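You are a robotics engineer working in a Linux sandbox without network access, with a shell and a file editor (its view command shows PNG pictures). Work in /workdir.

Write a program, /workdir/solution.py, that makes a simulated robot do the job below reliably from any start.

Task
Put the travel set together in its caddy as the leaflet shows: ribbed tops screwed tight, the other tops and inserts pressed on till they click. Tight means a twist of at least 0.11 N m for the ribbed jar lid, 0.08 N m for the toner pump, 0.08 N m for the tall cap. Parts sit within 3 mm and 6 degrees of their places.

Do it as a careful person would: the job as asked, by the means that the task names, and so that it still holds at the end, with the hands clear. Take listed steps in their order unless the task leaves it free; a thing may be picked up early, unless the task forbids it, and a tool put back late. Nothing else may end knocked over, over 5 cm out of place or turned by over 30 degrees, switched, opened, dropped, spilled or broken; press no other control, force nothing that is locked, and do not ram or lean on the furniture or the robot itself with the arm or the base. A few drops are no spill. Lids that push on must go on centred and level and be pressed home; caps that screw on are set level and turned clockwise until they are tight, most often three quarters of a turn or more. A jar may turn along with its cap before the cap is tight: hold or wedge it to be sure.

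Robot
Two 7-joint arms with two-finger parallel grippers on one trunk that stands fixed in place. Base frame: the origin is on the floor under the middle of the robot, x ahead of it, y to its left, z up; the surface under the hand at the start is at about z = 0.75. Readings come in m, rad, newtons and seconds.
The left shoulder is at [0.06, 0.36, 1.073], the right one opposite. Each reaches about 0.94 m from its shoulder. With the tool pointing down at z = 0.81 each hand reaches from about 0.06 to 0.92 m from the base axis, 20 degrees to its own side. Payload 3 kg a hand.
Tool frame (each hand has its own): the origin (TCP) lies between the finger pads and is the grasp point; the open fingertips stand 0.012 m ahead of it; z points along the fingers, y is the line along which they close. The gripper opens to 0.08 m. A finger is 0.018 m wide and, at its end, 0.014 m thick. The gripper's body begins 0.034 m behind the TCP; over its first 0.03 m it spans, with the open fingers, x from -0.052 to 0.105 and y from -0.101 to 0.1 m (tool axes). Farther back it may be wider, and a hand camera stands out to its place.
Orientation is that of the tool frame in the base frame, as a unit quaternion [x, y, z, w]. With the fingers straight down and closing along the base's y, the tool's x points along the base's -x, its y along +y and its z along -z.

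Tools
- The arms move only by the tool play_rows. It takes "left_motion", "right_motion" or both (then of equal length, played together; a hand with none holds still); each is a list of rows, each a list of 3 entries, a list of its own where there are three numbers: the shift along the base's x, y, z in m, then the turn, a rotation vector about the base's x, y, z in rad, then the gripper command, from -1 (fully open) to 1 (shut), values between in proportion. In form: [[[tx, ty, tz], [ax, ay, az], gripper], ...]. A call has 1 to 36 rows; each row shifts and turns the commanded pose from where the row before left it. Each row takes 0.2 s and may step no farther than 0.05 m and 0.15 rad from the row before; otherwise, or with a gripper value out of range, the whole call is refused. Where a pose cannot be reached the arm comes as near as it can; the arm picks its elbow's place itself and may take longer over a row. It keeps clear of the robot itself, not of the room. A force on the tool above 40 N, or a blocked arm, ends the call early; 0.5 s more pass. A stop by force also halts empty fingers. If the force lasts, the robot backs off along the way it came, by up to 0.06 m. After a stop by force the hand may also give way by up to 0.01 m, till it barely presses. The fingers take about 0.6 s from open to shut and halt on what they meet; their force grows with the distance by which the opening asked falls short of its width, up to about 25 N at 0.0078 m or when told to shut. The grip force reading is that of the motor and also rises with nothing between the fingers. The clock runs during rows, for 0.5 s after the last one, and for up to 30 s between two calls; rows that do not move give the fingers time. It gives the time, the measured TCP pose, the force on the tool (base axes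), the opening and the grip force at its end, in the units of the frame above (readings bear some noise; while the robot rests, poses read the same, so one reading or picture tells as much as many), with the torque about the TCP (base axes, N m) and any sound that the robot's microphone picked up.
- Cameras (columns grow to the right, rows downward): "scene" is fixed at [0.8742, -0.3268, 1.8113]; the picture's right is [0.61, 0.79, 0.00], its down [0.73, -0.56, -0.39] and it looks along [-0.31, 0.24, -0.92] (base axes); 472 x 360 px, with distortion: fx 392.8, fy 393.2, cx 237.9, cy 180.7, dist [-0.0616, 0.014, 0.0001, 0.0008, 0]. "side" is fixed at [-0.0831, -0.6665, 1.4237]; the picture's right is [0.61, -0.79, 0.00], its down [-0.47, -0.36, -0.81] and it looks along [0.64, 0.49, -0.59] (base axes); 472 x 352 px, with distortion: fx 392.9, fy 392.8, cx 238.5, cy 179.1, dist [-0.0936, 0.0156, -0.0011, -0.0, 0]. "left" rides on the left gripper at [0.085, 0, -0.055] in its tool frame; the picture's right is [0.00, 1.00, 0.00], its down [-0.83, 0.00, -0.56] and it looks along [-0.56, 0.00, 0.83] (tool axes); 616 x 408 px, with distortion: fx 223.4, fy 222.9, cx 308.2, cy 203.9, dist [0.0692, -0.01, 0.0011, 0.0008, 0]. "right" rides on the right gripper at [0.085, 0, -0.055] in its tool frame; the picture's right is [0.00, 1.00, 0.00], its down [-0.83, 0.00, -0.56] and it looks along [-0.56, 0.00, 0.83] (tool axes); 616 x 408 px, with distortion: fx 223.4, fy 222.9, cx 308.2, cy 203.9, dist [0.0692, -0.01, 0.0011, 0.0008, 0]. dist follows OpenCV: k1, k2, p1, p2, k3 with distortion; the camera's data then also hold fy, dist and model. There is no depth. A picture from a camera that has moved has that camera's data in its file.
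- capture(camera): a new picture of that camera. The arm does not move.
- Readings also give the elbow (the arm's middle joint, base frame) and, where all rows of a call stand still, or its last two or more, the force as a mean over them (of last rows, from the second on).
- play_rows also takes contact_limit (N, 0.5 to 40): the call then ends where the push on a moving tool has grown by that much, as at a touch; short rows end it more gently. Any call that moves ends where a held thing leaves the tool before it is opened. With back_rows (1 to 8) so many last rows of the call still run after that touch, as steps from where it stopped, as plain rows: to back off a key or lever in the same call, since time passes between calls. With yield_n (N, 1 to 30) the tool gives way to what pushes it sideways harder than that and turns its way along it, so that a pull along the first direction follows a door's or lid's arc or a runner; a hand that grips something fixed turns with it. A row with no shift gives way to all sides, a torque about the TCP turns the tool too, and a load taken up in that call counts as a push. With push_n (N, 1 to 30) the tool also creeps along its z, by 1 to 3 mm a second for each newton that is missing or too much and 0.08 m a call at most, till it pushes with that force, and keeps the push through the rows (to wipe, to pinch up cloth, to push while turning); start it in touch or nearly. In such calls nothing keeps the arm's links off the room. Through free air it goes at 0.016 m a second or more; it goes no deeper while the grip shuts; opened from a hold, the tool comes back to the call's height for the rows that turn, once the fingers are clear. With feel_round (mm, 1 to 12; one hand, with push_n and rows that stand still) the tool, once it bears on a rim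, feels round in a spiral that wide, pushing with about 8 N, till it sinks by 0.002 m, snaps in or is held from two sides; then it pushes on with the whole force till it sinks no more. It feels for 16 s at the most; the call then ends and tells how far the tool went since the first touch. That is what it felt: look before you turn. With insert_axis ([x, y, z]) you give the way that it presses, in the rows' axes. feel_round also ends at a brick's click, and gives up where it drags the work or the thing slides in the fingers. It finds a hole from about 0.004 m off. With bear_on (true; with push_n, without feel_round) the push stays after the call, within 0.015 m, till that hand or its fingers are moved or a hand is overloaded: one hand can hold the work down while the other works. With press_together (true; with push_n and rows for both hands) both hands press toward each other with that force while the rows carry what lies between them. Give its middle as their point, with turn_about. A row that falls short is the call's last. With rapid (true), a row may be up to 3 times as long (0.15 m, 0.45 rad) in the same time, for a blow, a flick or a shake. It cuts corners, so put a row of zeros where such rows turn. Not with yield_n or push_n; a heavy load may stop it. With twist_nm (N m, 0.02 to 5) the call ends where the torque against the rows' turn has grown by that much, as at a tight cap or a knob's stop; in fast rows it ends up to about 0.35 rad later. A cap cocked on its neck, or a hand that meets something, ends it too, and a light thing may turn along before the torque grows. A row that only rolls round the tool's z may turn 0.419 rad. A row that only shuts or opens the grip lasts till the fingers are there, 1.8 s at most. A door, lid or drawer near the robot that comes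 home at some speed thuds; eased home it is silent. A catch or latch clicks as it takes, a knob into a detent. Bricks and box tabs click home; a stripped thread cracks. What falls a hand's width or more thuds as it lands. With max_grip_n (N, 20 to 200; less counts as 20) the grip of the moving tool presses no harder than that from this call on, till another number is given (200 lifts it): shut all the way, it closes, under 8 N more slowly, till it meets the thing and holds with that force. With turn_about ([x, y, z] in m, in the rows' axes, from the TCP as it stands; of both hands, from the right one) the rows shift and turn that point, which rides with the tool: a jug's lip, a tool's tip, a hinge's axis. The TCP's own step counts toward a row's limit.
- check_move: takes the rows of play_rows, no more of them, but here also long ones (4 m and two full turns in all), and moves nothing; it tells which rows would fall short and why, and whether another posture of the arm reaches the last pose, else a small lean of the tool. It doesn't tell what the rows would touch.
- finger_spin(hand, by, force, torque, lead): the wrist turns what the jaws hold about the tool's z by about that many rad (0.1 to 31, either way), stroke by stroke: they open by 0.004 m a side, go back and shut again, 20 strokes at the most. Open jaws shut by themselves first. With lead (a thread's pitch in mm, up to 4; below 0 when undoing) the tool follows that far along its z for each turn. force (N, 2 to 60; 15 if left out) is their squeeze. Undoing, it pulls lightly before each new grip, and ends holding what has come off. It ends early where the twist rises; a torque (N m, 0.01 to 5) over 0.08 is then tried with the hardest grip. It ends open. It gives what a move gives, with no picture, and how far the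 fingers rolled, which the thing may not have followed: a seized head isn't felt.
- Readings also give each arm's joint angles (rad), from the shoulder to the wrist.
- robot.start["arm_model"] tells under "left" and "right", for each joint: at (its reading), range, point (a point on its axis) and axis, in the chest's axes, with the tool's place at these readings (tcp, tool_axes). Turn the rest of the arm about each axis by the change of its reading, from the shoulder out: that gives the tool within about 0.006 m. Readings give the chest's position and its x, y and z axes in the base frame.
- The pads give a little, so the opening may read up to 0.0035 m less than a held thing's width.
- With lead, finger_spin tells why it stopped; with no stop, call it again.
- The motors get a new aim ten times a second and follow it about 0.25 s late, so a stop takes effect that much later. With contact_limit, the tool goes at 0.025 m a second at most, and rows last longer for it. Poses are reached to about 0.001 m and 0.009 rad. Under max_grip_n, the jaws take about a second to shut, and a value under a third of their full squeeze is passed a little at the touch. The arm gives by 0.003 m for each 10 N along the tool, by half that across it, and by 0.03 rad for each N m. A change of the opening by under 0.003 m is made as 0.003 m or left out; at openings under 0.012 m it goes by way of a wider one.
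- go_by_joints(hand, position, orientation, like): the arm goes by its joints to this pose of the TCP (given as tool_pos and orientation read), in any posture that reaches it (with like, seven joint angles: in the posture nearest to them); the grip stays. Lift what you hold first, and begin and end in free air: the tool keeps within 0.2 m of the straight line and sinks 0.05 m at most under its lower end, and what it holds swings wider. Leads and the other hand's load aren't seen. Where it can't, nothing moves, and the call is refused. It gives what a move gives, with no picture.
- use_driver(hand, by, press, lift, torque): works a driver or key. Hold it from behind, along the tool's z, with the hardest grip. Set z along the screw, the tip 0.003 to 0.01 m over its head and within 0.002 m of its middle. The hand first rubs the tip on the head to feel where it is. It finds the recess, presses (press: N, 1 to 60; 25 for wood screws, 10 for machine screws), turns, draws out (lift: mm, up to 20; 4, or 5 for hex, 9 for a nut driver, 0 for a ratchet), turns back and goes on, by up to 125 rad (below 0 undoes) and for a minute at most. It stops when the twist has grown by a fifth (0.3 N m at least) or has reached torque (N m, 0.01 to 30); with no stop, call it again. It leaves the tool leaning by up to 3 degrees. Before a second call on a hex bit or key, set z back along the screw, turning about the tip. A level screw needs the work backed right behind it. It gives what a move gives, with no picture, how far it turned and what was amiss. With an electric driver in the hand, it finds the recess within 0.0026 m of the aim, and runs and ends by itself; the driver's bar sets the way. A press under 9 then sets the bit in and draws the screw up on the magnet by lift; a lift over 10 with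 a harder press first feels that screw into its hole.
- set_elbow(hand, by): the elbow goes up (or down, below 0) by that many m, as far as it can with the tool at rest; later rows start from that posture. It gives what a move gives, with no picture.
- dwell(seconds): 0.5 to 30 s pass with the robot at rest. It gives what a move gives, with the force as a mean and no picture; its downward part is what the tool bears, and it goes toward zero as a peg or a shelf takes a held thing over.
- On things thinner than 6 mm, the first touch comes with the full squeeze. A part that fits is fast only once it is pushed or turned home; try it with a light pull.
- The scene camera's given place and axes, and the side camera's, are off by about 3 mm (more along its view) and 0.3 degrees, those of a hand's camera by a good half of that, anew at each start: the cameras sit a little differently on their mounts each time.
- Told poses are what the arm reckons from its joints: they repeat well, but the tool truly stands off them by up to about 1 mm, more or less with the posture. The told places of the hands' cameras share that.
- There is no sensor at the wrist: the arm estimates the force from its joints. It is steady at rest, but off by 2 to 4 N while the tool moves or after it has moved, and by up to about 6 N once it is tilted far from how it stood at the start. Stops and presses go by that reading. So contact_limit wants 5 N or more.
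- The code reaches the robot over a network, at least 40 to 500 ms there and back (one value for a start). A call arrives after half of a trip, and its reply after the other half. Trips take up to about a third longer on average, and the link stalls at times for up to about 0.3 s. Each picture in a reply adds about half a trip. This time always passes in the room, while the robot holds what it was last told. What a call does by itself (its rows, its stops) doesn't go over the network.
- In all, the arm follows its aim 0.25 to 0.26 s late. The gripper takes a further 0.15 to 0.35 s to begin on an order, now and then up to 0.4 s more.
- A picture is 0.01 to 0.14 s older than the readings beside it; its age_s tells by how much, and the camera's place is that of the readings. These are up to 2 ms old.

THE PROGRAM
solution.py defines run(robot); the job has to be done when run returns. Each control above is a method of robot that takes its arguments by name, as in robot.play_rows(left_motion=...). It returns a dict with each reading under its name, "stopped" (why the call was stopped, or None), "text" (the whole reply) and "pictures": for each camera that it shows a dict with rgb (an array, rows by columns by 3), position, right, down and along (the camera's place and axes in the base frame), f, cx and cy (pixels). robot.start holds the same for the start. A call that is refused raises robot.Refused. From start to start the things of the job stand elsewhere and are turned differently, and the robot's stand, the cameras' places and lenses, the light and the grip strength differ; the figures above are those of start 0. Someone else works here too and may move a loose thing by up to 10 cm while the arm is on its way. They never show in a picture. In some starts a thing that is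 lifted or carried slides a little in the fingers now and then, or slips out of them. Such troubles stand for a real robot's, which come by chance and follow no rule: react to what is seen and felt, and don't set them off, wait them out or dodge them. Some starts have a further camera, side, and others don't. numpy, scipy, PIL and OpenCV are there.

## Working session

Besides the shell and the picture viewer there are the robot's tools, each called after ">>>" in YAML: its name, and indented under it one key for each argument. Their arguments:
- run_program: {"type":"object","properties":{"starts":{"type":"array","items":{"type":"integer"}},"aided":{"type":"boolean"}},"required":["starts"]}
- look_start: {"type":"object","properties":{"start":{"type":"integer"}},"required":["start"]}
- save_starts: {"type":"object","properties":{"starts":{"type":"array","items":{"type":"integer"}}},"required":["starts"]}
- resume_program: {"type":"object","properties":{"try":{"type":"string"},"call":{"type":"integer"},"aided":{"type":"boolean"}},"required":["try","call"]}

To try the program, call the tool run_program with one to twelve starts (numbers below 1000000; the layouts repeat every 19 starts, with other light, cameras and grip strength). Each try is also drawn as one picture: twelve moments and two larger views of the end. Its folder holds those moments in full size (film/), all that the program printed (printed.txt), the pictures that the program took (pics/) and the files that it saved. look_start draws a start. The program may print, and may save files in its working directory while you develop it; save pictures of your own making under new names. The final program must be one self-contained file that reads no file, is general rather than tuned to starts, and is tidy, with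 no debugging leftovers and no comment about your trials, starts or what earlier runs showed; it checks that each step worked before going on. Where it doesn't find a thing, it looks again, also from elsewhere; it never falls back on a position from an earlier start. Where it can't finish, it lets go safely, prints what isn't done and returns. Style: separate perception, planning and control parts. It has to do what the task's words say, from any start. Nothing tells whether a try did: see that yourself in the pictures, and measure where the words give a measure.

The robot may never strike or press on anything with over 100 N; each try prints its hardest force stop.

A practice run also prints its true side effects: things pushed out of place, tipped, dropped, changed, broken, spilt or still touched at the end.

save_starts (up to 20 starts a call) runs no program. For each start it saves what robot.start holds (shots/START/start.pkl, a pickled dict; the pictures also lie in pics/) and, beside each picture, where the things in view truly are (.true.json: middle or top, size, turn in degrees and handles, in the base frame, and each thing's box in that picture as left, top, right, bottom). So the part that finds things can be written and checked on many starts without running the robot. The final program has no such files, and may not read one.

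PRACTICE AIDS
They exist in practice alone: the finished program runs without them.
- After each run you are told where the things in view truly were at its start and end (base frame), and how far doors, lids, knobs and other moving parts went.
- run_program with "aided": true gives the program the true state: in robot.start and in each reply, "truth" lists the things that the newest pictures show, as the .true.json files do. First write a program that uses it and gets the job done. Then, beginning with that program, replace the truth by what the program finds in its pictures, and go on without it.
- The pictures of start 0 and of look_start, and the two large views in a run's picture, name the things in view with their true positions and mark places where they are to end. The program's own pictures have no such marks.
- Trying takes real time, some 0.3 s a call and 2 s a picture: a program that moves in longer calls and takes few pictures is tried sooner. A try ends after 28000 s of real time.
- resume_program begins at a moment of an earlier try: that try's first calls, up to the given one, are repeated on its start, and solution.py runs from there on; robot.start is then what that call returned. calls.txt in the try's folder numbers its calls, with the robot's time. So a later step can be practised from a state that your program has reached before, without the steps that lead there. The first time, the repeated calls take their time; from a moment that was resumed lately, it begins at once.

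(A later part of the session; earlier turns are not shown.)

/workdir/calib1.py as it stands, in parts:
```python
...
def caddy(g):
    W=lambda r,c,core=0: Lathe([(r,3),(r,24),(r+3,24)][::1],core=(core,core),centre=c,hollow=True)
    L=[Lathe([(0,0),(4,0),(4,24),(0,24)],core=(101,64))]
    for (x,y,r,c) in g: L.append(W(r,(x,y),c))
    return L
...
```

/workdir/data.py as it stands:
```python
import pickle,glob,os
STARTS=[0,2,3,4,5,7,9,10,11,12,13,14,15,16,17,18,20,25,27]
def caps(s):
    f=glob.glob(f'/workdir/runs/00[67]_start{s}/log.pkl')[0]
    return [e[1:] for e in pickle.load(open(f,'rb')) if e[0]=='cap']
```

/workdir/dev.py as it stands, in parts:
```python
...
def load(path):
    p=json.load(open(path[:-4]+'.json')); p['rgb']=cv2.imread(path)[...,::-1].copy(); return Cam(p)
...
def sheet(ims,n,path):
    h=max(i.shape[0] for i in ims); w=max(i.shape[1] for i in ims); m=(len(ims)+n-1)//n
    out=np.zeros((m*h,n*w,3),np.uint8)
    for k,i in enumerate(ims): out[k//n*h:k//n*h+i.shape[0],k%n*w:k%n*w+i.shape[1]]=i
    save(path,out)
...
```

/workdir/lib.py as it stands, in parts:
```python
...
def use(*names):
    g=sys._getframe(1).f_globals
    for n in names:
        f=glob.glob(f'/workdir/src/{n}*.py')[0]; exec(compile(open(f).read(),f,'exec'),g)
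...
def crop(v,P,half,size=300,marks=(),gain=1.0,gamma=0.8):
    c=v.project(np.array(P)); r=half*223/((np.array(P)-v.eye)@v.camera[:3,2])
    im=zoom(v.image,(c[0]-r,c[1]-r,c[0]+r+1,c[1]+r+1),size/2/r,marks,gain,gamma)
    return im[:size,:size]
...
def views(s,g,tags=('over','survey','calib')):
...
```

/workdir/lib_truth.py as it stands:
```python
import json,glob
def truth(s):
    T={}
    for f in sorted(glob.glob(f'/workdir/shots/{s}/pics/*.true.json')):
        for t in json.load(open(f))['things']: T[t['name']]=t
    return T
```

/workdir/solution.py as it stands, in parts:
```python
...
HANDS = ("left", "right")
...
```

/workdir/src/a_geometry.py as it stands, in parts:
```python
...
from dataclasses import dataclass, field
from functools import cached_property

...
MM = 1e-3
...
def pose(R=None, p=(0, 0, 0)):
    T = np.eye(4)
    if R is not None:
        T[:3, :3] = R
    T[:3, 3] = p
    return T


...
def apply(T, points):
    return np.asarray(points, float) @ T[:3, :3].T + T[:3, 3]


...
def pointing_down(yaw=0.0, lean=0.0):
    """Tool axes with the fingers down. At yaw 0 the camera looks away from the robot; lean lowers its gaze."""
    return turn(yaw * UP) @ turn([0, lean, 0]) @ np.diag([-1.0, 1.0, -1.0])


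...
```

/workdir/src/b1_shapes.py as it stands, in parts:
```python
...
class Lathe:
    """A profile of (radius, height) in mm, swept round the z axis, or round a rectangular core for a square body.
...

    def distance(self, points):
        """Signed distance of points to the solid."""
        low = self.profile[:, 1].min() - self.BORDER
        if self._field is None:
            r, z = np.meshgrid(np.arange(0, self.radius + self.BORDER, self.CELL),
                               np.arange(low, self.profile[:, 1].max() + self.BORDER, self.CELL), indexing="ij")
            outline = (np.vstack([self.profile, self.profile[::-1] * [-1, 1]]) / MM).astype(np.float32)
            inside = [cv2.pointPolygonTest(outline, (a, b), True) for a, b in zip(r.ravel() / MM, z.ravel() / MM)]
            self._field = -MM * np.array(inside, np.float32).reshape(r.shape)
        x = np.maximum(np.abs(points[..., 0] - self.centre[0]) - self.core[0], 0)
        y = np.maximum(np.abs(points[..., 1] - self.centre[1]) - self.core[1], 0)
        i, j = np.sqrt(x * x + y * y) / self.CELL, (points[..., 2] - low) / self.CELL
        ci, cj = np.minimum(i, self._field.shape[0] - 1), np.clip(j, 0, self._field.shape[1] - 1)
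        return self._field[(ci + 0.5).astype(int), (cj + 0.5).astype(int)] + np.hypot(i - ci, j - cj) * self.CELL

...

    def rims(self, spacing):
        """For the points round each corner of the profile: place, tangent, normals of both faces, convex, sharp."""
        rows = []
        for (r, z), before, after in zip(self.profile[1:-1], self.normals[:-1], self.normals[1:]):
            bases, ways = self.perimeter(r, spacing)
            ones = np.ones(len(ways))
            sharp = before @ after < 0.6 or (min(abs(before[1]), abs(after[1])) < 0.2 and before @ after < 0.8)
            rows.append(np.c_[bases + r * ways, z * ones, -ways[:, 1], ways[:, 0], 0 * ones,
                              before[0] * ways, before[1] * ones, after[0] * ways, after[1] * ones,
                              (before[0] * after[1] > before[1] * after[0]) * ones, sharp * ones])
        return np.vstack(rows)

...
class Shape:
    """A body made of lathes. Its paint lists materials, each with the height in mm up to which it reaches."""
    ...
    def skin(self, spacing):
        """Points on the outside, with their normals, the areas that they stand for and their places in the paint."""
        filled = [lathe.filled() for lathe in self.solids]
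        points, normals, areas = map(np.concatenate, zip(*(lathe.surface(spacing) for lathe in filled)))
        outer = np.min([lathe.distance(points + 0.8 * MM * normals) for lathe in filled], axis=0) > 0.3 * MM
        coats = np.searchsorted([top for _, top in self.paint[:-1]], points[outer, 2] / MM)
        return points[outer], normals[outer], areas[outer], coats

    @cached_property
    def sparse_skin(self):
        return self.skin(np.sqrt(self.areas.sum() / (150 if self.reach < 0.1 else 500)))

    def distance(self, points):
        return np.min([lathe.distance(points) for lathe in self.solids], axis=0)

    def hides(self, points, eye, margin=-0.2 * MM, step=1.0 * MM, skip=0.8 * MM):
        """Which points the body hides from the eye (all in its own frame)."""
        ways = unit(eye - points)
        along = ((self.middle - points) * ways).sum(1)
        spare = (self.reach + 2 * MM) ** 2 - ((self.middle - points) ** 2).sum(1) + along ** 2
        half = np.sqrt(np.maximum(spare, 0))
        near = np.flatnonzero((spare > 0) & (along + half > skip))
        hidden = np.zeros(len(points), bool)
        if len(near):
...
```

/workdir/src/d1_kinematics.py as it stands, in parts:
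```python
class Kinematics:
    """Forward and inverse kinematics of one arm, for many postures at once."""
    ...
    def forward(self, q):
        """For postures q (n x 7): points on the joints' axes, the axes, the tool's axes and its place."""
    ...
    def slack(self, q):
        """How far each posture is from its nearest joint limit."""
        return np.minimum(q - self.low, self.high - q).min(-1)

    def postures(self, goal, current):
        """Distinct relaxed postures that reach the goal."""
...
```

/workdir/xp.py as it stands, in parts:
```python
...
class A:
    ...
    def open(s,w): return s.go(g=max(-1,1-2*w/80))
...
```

View /workdir/tmp/map0.png

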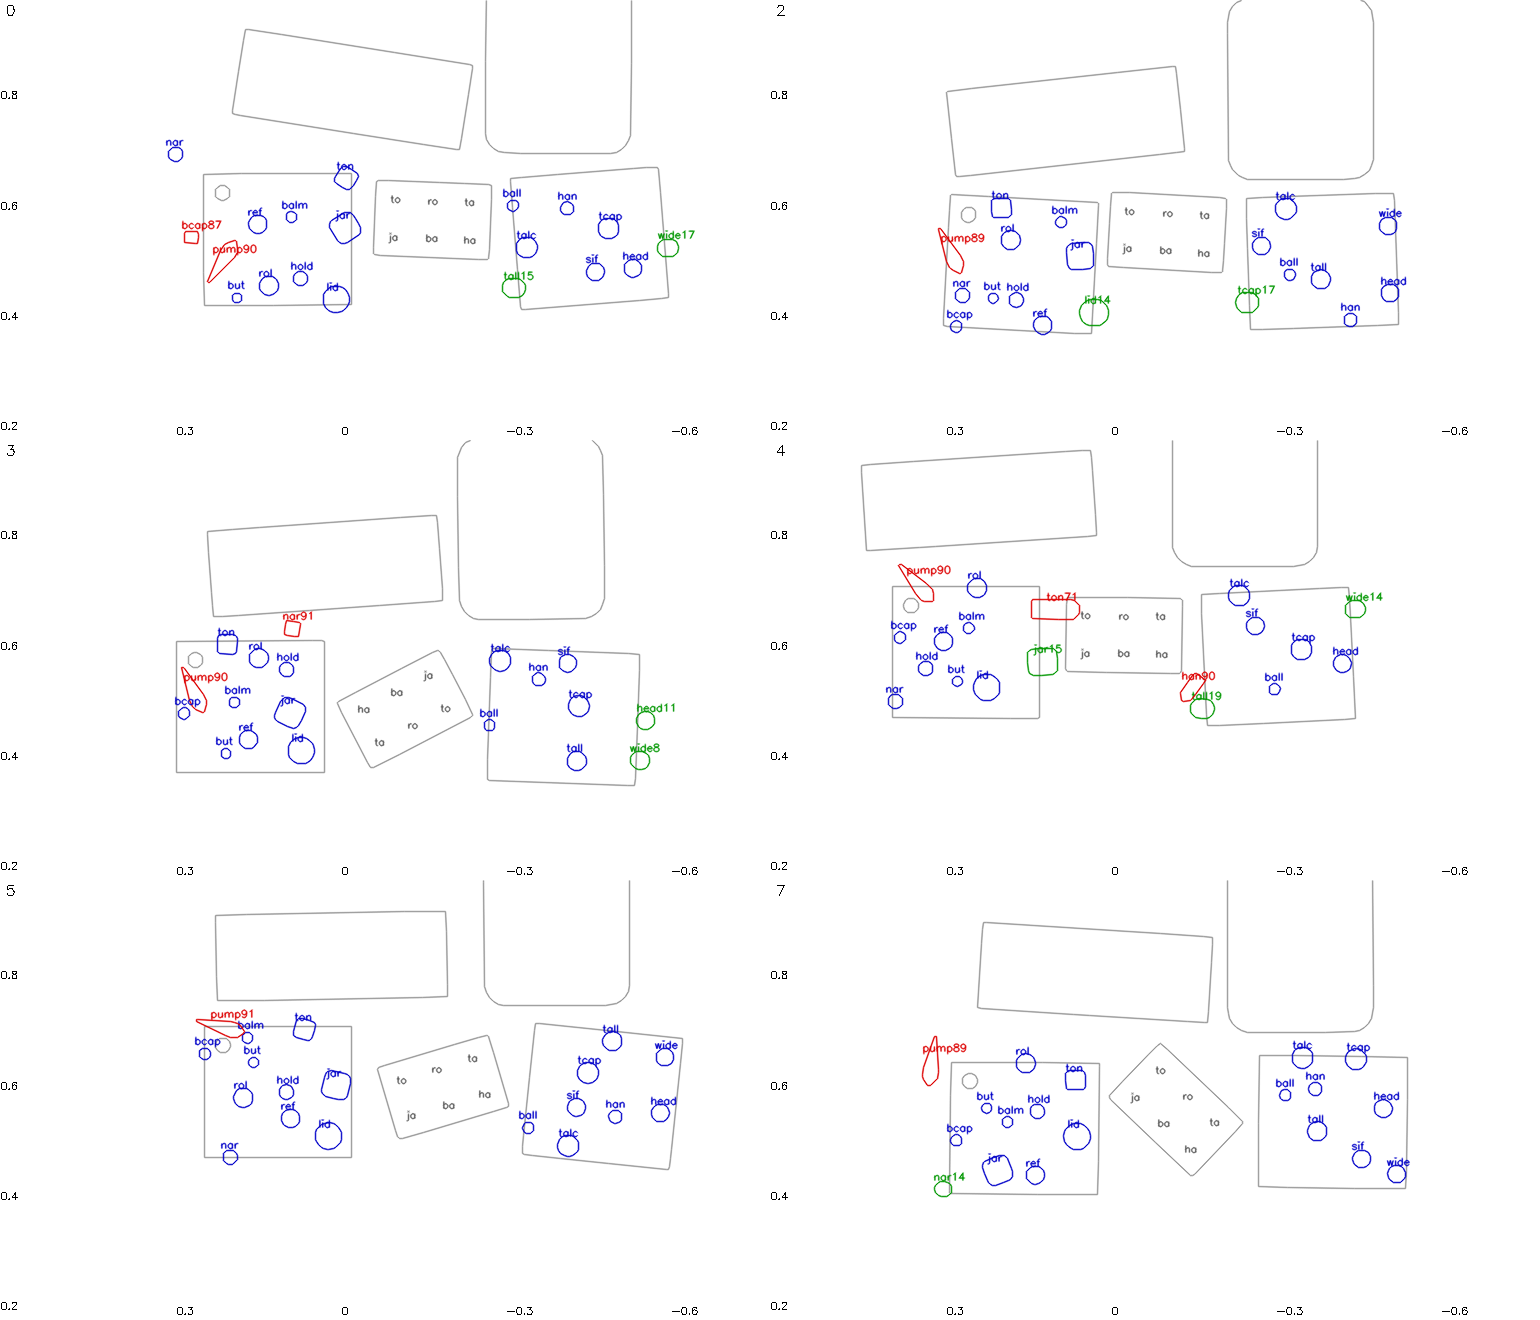

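View /workdir/tmp/map1.png

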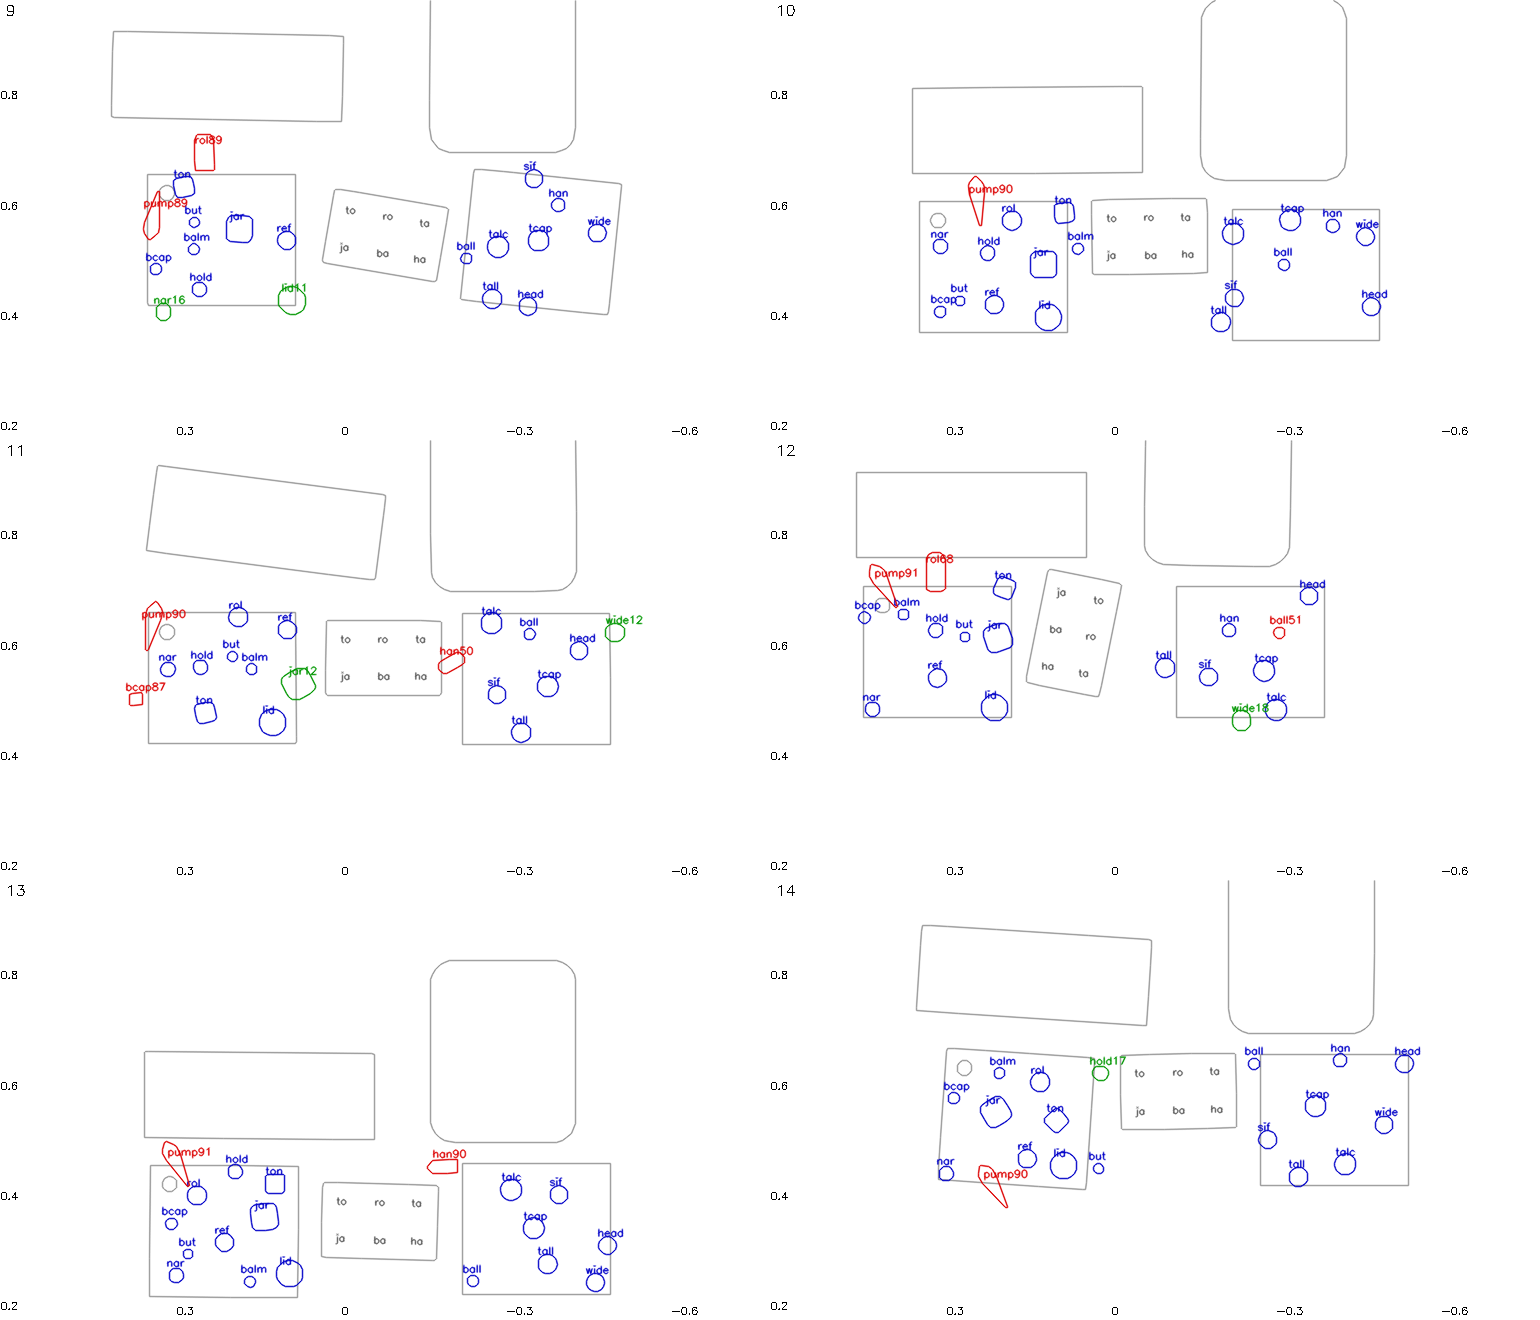

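View /workdir/tmp/map2.png

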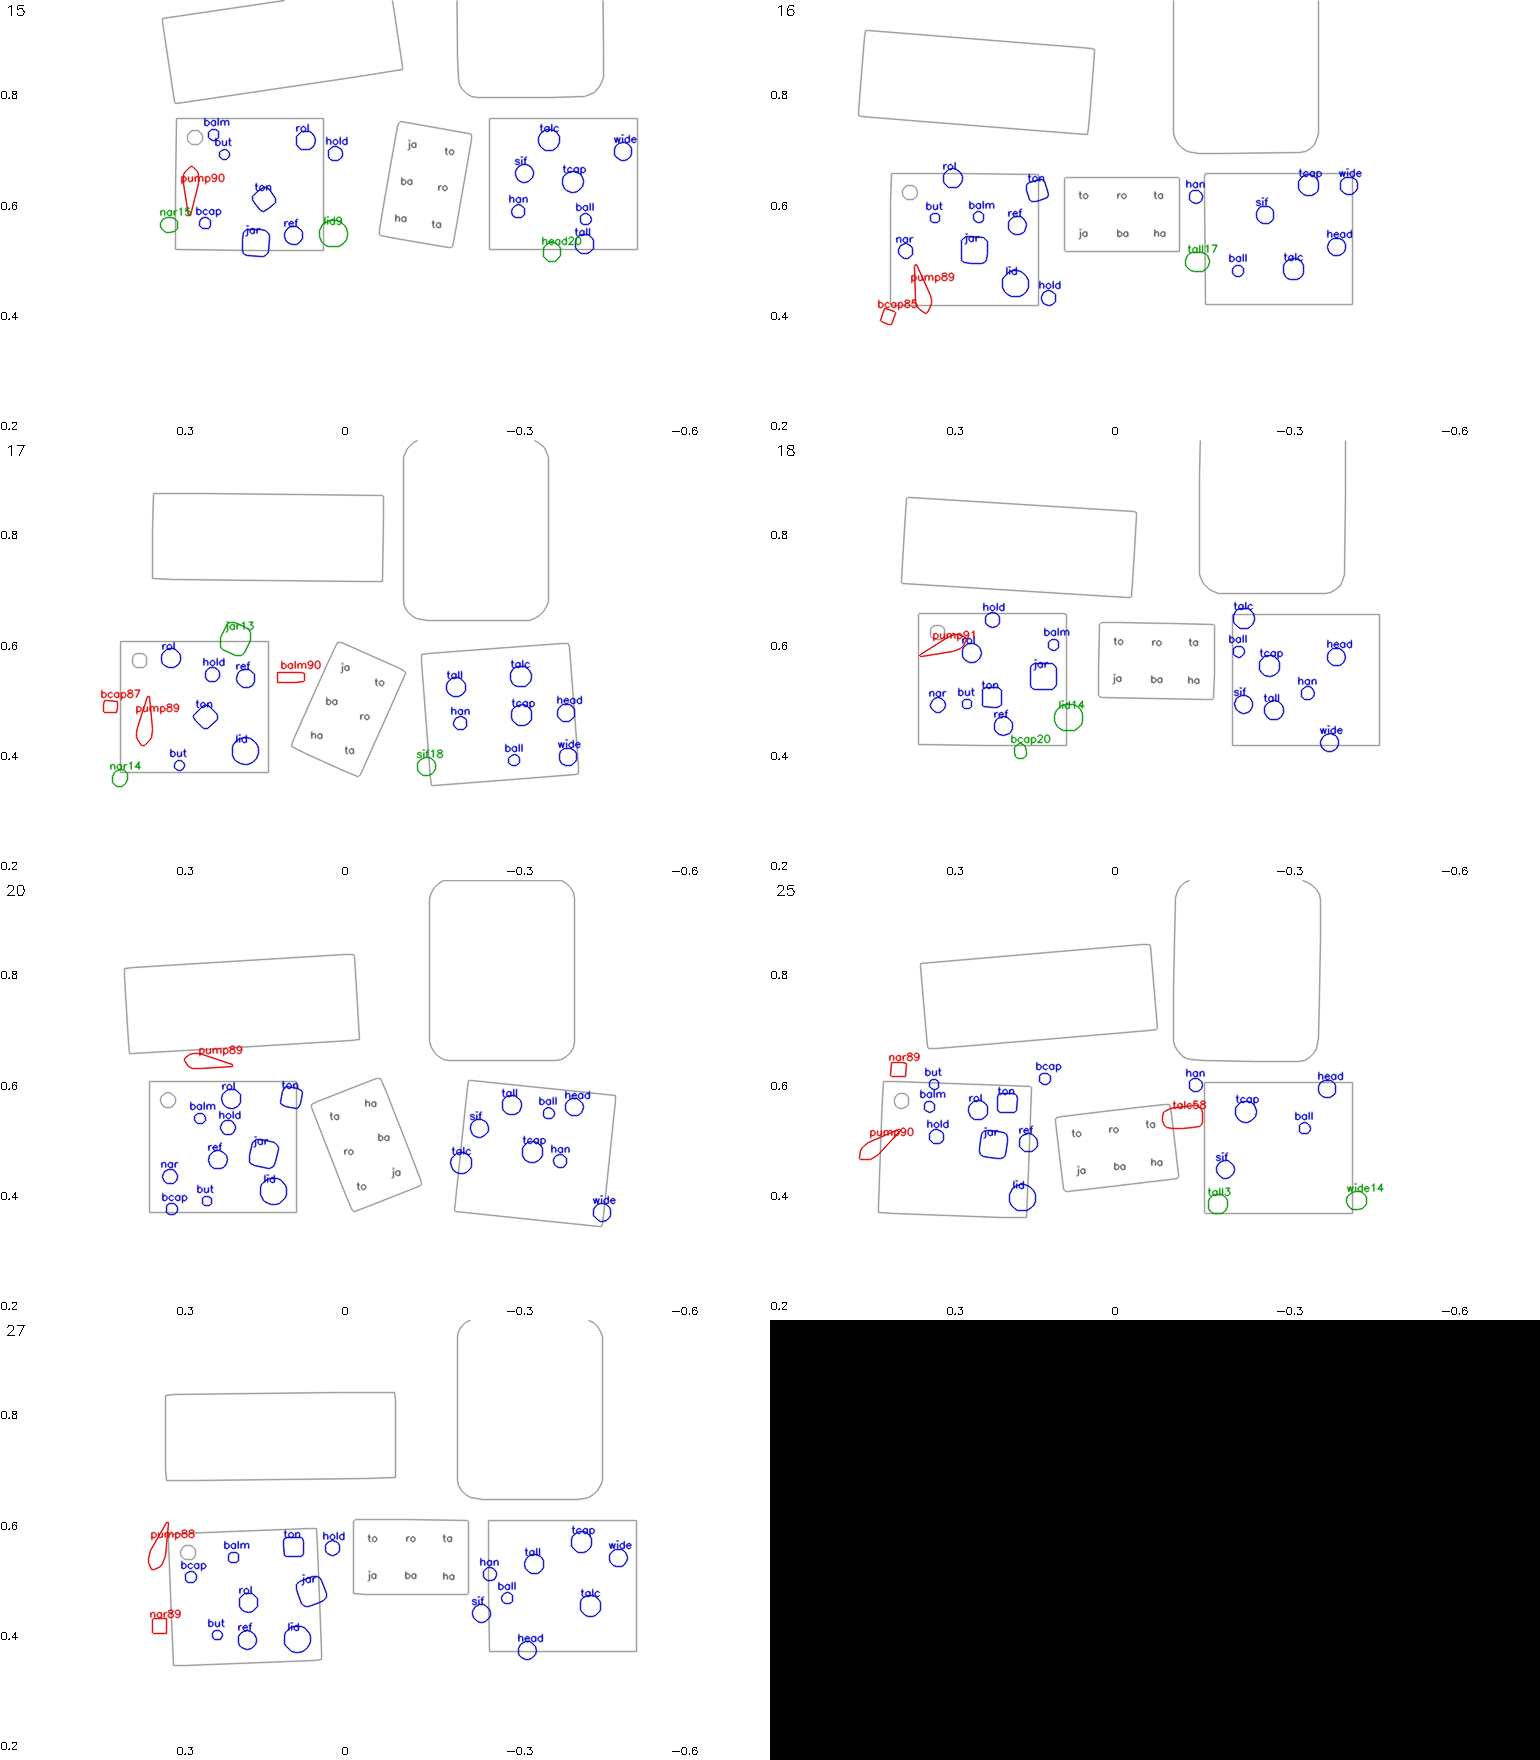

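```bash
cd /workdir; cat > t.py <<'EOF'
from lib import *
use('a_','b1','b2','b3','d1')
o=pickle.load(open('shots/0/start.pkl','rb'))
K={h:Kinematics(o['arm_model'][h],pose(np.array(o['chest axes']).T,o['chest position'])) for h in HANDS}
k=K['left']; print(k.low,k.high); q=np.array(o['left_joint angles'])
P,A,R,p=k.forward(q); np.set_printoptions(precision=3); print(P[0],A[0],p)
print(K['right'].low,K['right'].high)
for s in range(19):
    o=pickle.load(open(f'shots/{s}/start.pkl','rb')); print(s,o['chest position'],o['left_tool_pos'],o['right_tool_pos'],np.round(o['arm_model']['left']['point'][1],3), list(o['pictures']))
t=time.time()
for z in (0.77,0.86,0.94):
    print('z',z)
    for x in (0.2,0.24,0.28,0.32,0.7,0.75):
        row=[]
        for y in (-0.4,-0.2,0,0.1,0.2,0.3,0.4,0.5):
            c=k.postures(pose(pointing_down(0),[x,y,z]),q); row.append('%.2f'%max([k.slack(a) for a in c],default=-1))
        print(x,row)
print((time.time()-t)/144)
EOF
python t.py
```

```text
[-2.86 -1.73 -2.86  0.1  -2.86 -0.58 -3.65] [2.86 1.73 2.86 3.04 2.86 3.12 2.08]
[[0.06  0.36  1.073]
 [0.06  0.36  1.073]
 [0.045 0.366 1.389]
 [0.118 0.329 1.393]
 [0.457 0.163 1.284]
 [0.457 0.163 1.284]
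 [0.536 0.124 1.177]] [[ 0.     0.    -1.   ]
 [ 0.36   0.933  0.   ]
 [ 0.049 -0.019 -0.999]
 [ 0.443  0.897  0.005]
 [-0.791  0.388  0.473]
 [ 0.441  0.898  0.   ]
 [ 0.    -0.001  1.   ]] [[0.536 0.124 1.077]]
[-2.862 -1.728 -2.862  0.105 -2.862 -0.576 -3.648] [2.862 1.728 2.862 3.037 2.862 3.124 2.077]
0 [-0.0001, -0.0, 1.0732] [0.5361, 0.1234, 1.0771] [0.4849, -0.3983, 1.1005] [0.06 0.36 0.  ] ['scene', 'right', 'left', 'side']
1 [-0.0002, -0.0001, 1.0732] [0.5958, 0.1999, 1.0714] [0.5242, -0.2156, 1.0385] [0.06 0.36 0.  ] ['scene', 'right', 'left', 'side']
2 [-0.0001, -0.0002, 1.0729] [0.6531, 0.1192, 1.0102] [0.4474, -0.2526, 1.0189] [0.06 0.36 0.  ] ['scene', 'right', 'left', 'side']
3 [0.0001, -0.0, 1.0729] [0.5391, 0.1089, 1.0332] [0.5337, -0.3603, 1.0791] [0.06 0.36 0.  ] ['scene', 'right', 'left', 'side']
4 [-0.0001, -0.0, 1.0731] [0.4856, 0.2545, 1.0074] [0.4958, -0.1504, 1.0106] [0.06 0.36 0.  ] ['scene', 'right', 'left', 'side']
5 [0.0001, 0.0001, 1.0729] [0.4806, 0.067, 1.0426] [0.5526, -0.4221, 1.0642] [0.06 0.36 0.  ] ['scene', 'right', 'left', 'side']
6 [0.0001, 0.0, 1.073] [0.5719, 0.2456, 1.0076] [0.617, -0.2448, 1.0128] [0.06 0.36 0.  ] ['scene', 'right', 'left', 'side']
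7 [0.0001, 0.0002, 1.073] [0.4061, 0.062, 1.0553] [0.5892, -0.3366, 1.0127] [0.06 0.36 0.  ] ['scene', 'right', 'left', 'side']
8 [0.0, -0.0, 1.0729] [0.5868, 0.2377, 1.0539] [0.5356, -0.3161, 1.05] [0.06 0.36 0.  ] ['scene', 'right', 'left', 'side']
9 [-0.0001, 0.0001, 1.0729] [0.5788, 0.1937, 1.0092] [0.5358, -0.3401, 1.0859] [0.06 0.36 0.  ] ['scene', 'right', 'left', 'side']
10 [0.0, 0.0001, 1.0731] [0.6192, 0.1369, 1.0718] [0.5512, -0.3776, 1.0226] [0.06 0.36 0.  ] ['scene', 'right', 'left', 'side']
11 [-0.0, -0.0001, 1.073] [0.5986, 0.199, 1.0638] [0.5415, -0.3039, 1.0776] [0.06 0.36 0.  ] ['scene', 'right', 'left', 'side']
12 [-0.0, 0.0002, 1.0729] [0.5017, 0.2624, 1.0313] [0.5282, -0.1297, 1.0722] [0.06 0.36 0.  ] ['scene', 'right', 'left', 'side']
13 [-0.0001, -0.0001, 1.0729] [0.5307, 0.1116, 1.0334] [0.5011, -0.3343, 1.0649] [0.06 0.36 0.  ] ['scene', 'right', 'left', 'side']
14 [0.0001, 0.0002, 1.073] [0.5397, 0.1923, 1.0936] [0.4758, -0.2578, 1.0596] [0.06 0.36 0.  ] ['scene', 'right', 'left', 'side']
15 [-0.0001, 0.0, 1.073] [0.6655, 0.1445, 1.0756] [0.4947, -0.2259, 1.0514] [0.06 0.36 0.  ] ['scene', 'right', 'left', 'side']
16 [-0.0, -0.0001, 1.0732] [0.4823, 0.2002, 1.0699] [0.5418, -0.2517, 1.0135] [0.06 0.36 0.  ] ['scene', 'right', 'left', 'side']
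17 [0.0, -0.0001, 1.073] [0.5713, 0.2475, 1.0187] [0.5288, -0.2105, 1.0092] [0.06 0.36 0.  ] ['scene', 'right', 'left', 'side']
18 [0.0001, 0.0001, 1.073] [0.599, 0.227, 1.0766] [0.5619, -0.3019, 1.0793] [0.06 0.36 0.  ] ['scene', 'right', 'left', 'side']
z 0.77
0.2 ['0.58', '0.59', '0.45', '0.21', '-1.00', '0.06', '0.04', '0.09']
0.24 ['0.53', '0.67', '0.49', '0.26', '-1.00', '0.12', '0.10', '-1.00']
0.28 ['0.45', '0.75', '0.43', '0.33', '0.01', '-1.00', '-1.00', '-1.00']
0.32 ['-1.00', '0.82', '0.49', '0.40', '0.08', '-1.00', '-1.00', '0.06']
0.7 ['-1.00', '-1.00', '0.74', '0.87', '0.95', '0.99', '0.99', '0.96']
0.75 ['-1.00', '-1.00', '0.55', '0.73', '0.82', '0.87', '0.87', '0.83']
z 0.86
0.2 ['0.63', '0.64', '0.26', '-1.00', '-1.00', '-1.00', '-1.00', '-1.00']
0.24 ['0.69', '0.71', '0.35', '0.05', '-1.00', '-1.00', '-1.00', '-1.00']
0.28 ['0.63', '0.78', '0.47', '0.12', '-1.00', '-1.00', '-1.00', '-1.00']
0.32 ['0.52', '0.85', '0.56', '0.21', '0.02', '-1.00', '-1.00', '-1.00']
0.7 ['-1.00', '-1.00', '0.90', '1.04', '1.13', '1.17', '1.17', '1.14']
0.75 ['-1.00', '-1.00', '0.72', '0.89', '0.99', '1.04', '1.04', '1.00']
z 0.94
0.2 ['0.64', '0.68', '0.29', '0.03', '-1.00', '-1.00', '-1.00', '-1.00']
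0.24 ['0.70', '0.75', '0.34', '0.09', '-1.00', '-1.00', '-1.00', '-1.00']
0.28 ['0.72', '0.81', '0.40', '0.16', '-1.00', '-1.00', '-1.00', '-1.00']
0.32 ['0.42', '0.87', '0.47', '0.24', '0.05', '-1.00', '-1.00', '0.02']
0.7 ['-1.00', '-1.00', '1.01', '1.16', '1.25', '1.21', '1.20', '1.26']
0.75 ['-1.00', '-1.00', '0.81', '1.00', '1.10', '1.16', '1.16', '1.12']
0.008594673540857103
```

```bash
cd /workdir
cat > src/b5_job.py <<'EOF'


@dataclass
class Step:
    """Where a part goes and how it is handled. Lengths are given in mm and kept in m."""

    onto: str  # what it goes into or onto
    fit: str  # "loose", "click" or "screw"
    seat: float  # the height of its foot above the foot of that
    travel: float  # how far above its seat it is let go, or meets its catch or its thread
    width: float  # its width where it is held
    hold: float  # the height of the TCP above its foot when it is held from above
    turns: float = 0.0  # the length of its thread

    def __post_init__(self):
        self.seat, self.travel, self.width, self.hold = np.array([self.seat, self.travel, self.width, self.hold]) * MM


# In the order of the leaflet.
STEPS = {
    "brush handle": Step("caddy", "loose", 6, 0, 23.6, 38),
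    "lip balm": Step("caddy", "loose", 6, 0, 19.4, 32),
    "square jar": Step("caddy", "loose", 6, 0, 47.2, 33),
    "brush head": Step("brush handle", "click", 45.5, 2, 31.8, 15),
    "cream refill": Step("square jar", "loose", 3.5, 4, 32.8, 48),
    "wide cover": Step("brush head", "click", 9, 2, 31.6, 20),
    "balm cap": Step("lip balm", "click", 32.2, 2, 20.4, 19),
    "jar lid": Step("square jar", "screw", 32.3, 3.4, 47.6, 19, 1.25),
    "talc shaker": Step("caddy", "loose", 6, 0, 37.8, 45),
    "roller bottle": Step("caddy", "loose", 6, 0, 34.4, 45),
    "toner bottle": Step("caddy", "loose", 6, 0, 34.8, 60),
    "sifter": Step("talc shaker", "click", 60, 2, 31.8, 20),
    "ball holder": Step("roller bottle", "click", 57, 2, 25.8, 22),
    "toner pump": Step("toner bottle", "screw", 14, 4.5, 27.2, 75, 1.5),
    "talc cap": Step("talc shaker", "click", 58, 2, 37.4, 18),
    "roller ball": Step("ball holder", "loose", 10, 5, 20, 19),
    "pump button": Step("toner pump", "click", 80, 2, 17.6, 16),
    "tall cap": Step("roller bottle", "screw", 56, 3.5, 34.4, 29, 1.25),
    "narrow cover": Step("toner pump", "click", 74.5, 1.5, 26, 20),
}


def carriers(name):
    """The part and those that carry it, down to the one that stands in the caddy."""
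    onto = STEPS[name].onto
    return [name] + ([] if onto == "caddy" else carriers(onto))


@cache
def stacked(names):
    """One shape for parts that have been put together; the first of them stands in the caddy."""
    lifts = [sum(STEPS[part].seat for part in carriers(name)[:-1]) for name in names]
    return Shape(*(lathe.lifted(lift) for name, lift in zip(names, lifts) for lathe in SHAPES[name].lathes),
                 paint=SHAPES[names[0]].paint)


FIXTURES = ("left mat", "right mat", "leaflet", "basket", "caddy", "pump stand")


EOF
python - <<'EOF'
import re
p='src/b1_shapes.py'; s=open(p).read()
s=s.replace('''    def rims(self, spacing):''','''    def lifted(self, by):
        return Lathe((self.profile + [0, by]) / MM, self.core / MM, self.centre / MM, self.hollow)

    def rims(self, spacing):''')
s=s.replace('''    def distance(self, points):
        return np.min([lathe.distance''','''    @cached_property
    def sparse_cloud(self):
        """Points on the outside, close enough together for no finger to fit between them."""
        cell = 4 * MM if self.reach < 0.1 else 9 * MM
        return self.cloud[np.unique(np.round(self.cloud / cell), axis=0, return_index=True)[1]]

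    def distance(self, points):
        return np.min([lathe.distance''')
open(p,'w').write(s)
p='src/a_geometry.py'; s=open(p).read()
s=s.replace('from functools import cached_property','from functools import cache, cached_property')
open(p,'w').write(s)
EOF
cat > t.py <<'EOF'
from lib import *
use('a_','b1','b2','b3','b4','b5','c1','c2','c3','c4')
print({n:len(S.sparse_cloud) for n,S in SHAPES.items()})
ims=[]
for s in (0,2,9,13):
    D=pickle.load(open(f'tmp/det{s}.pkl','rb')); V=[v for v in views(s,globals(),('survey',)) if v.hand=='right']
    P=apply(D['roller ball'][0],[0,0,0.004]); V.sort(key=lambda v:np.linalg.norm(v.eye-P)); ims+=[crop(v,P,0.05,250,gain=1.4) for v in V[:3]]
sheet(ims,6,'tmp/a.png')
EOF
python t.py
```

```text
{'caddy': 922, 'leaflet': 620, 'basket': 1130, 'mat': 1022, 'pump stand': 354, 'square jar': 642, 'toner bottle': 742, 'jar lid': 406, 'talc shaker': 550, 'roller bottle': 490, 'tall cap': 314, 'talc cap': 254, 'cream refill': 394, 'brush handle': 244, 'brush head': 222, 'lip balm': 174, 'toner pump': 214, 'sifter': 202, 'balm cap': 138, 'pump button': 78, 'roller ball': 90, 'ball holder': 162, 'wide cover': 250, 'narrow cover': 142}
```

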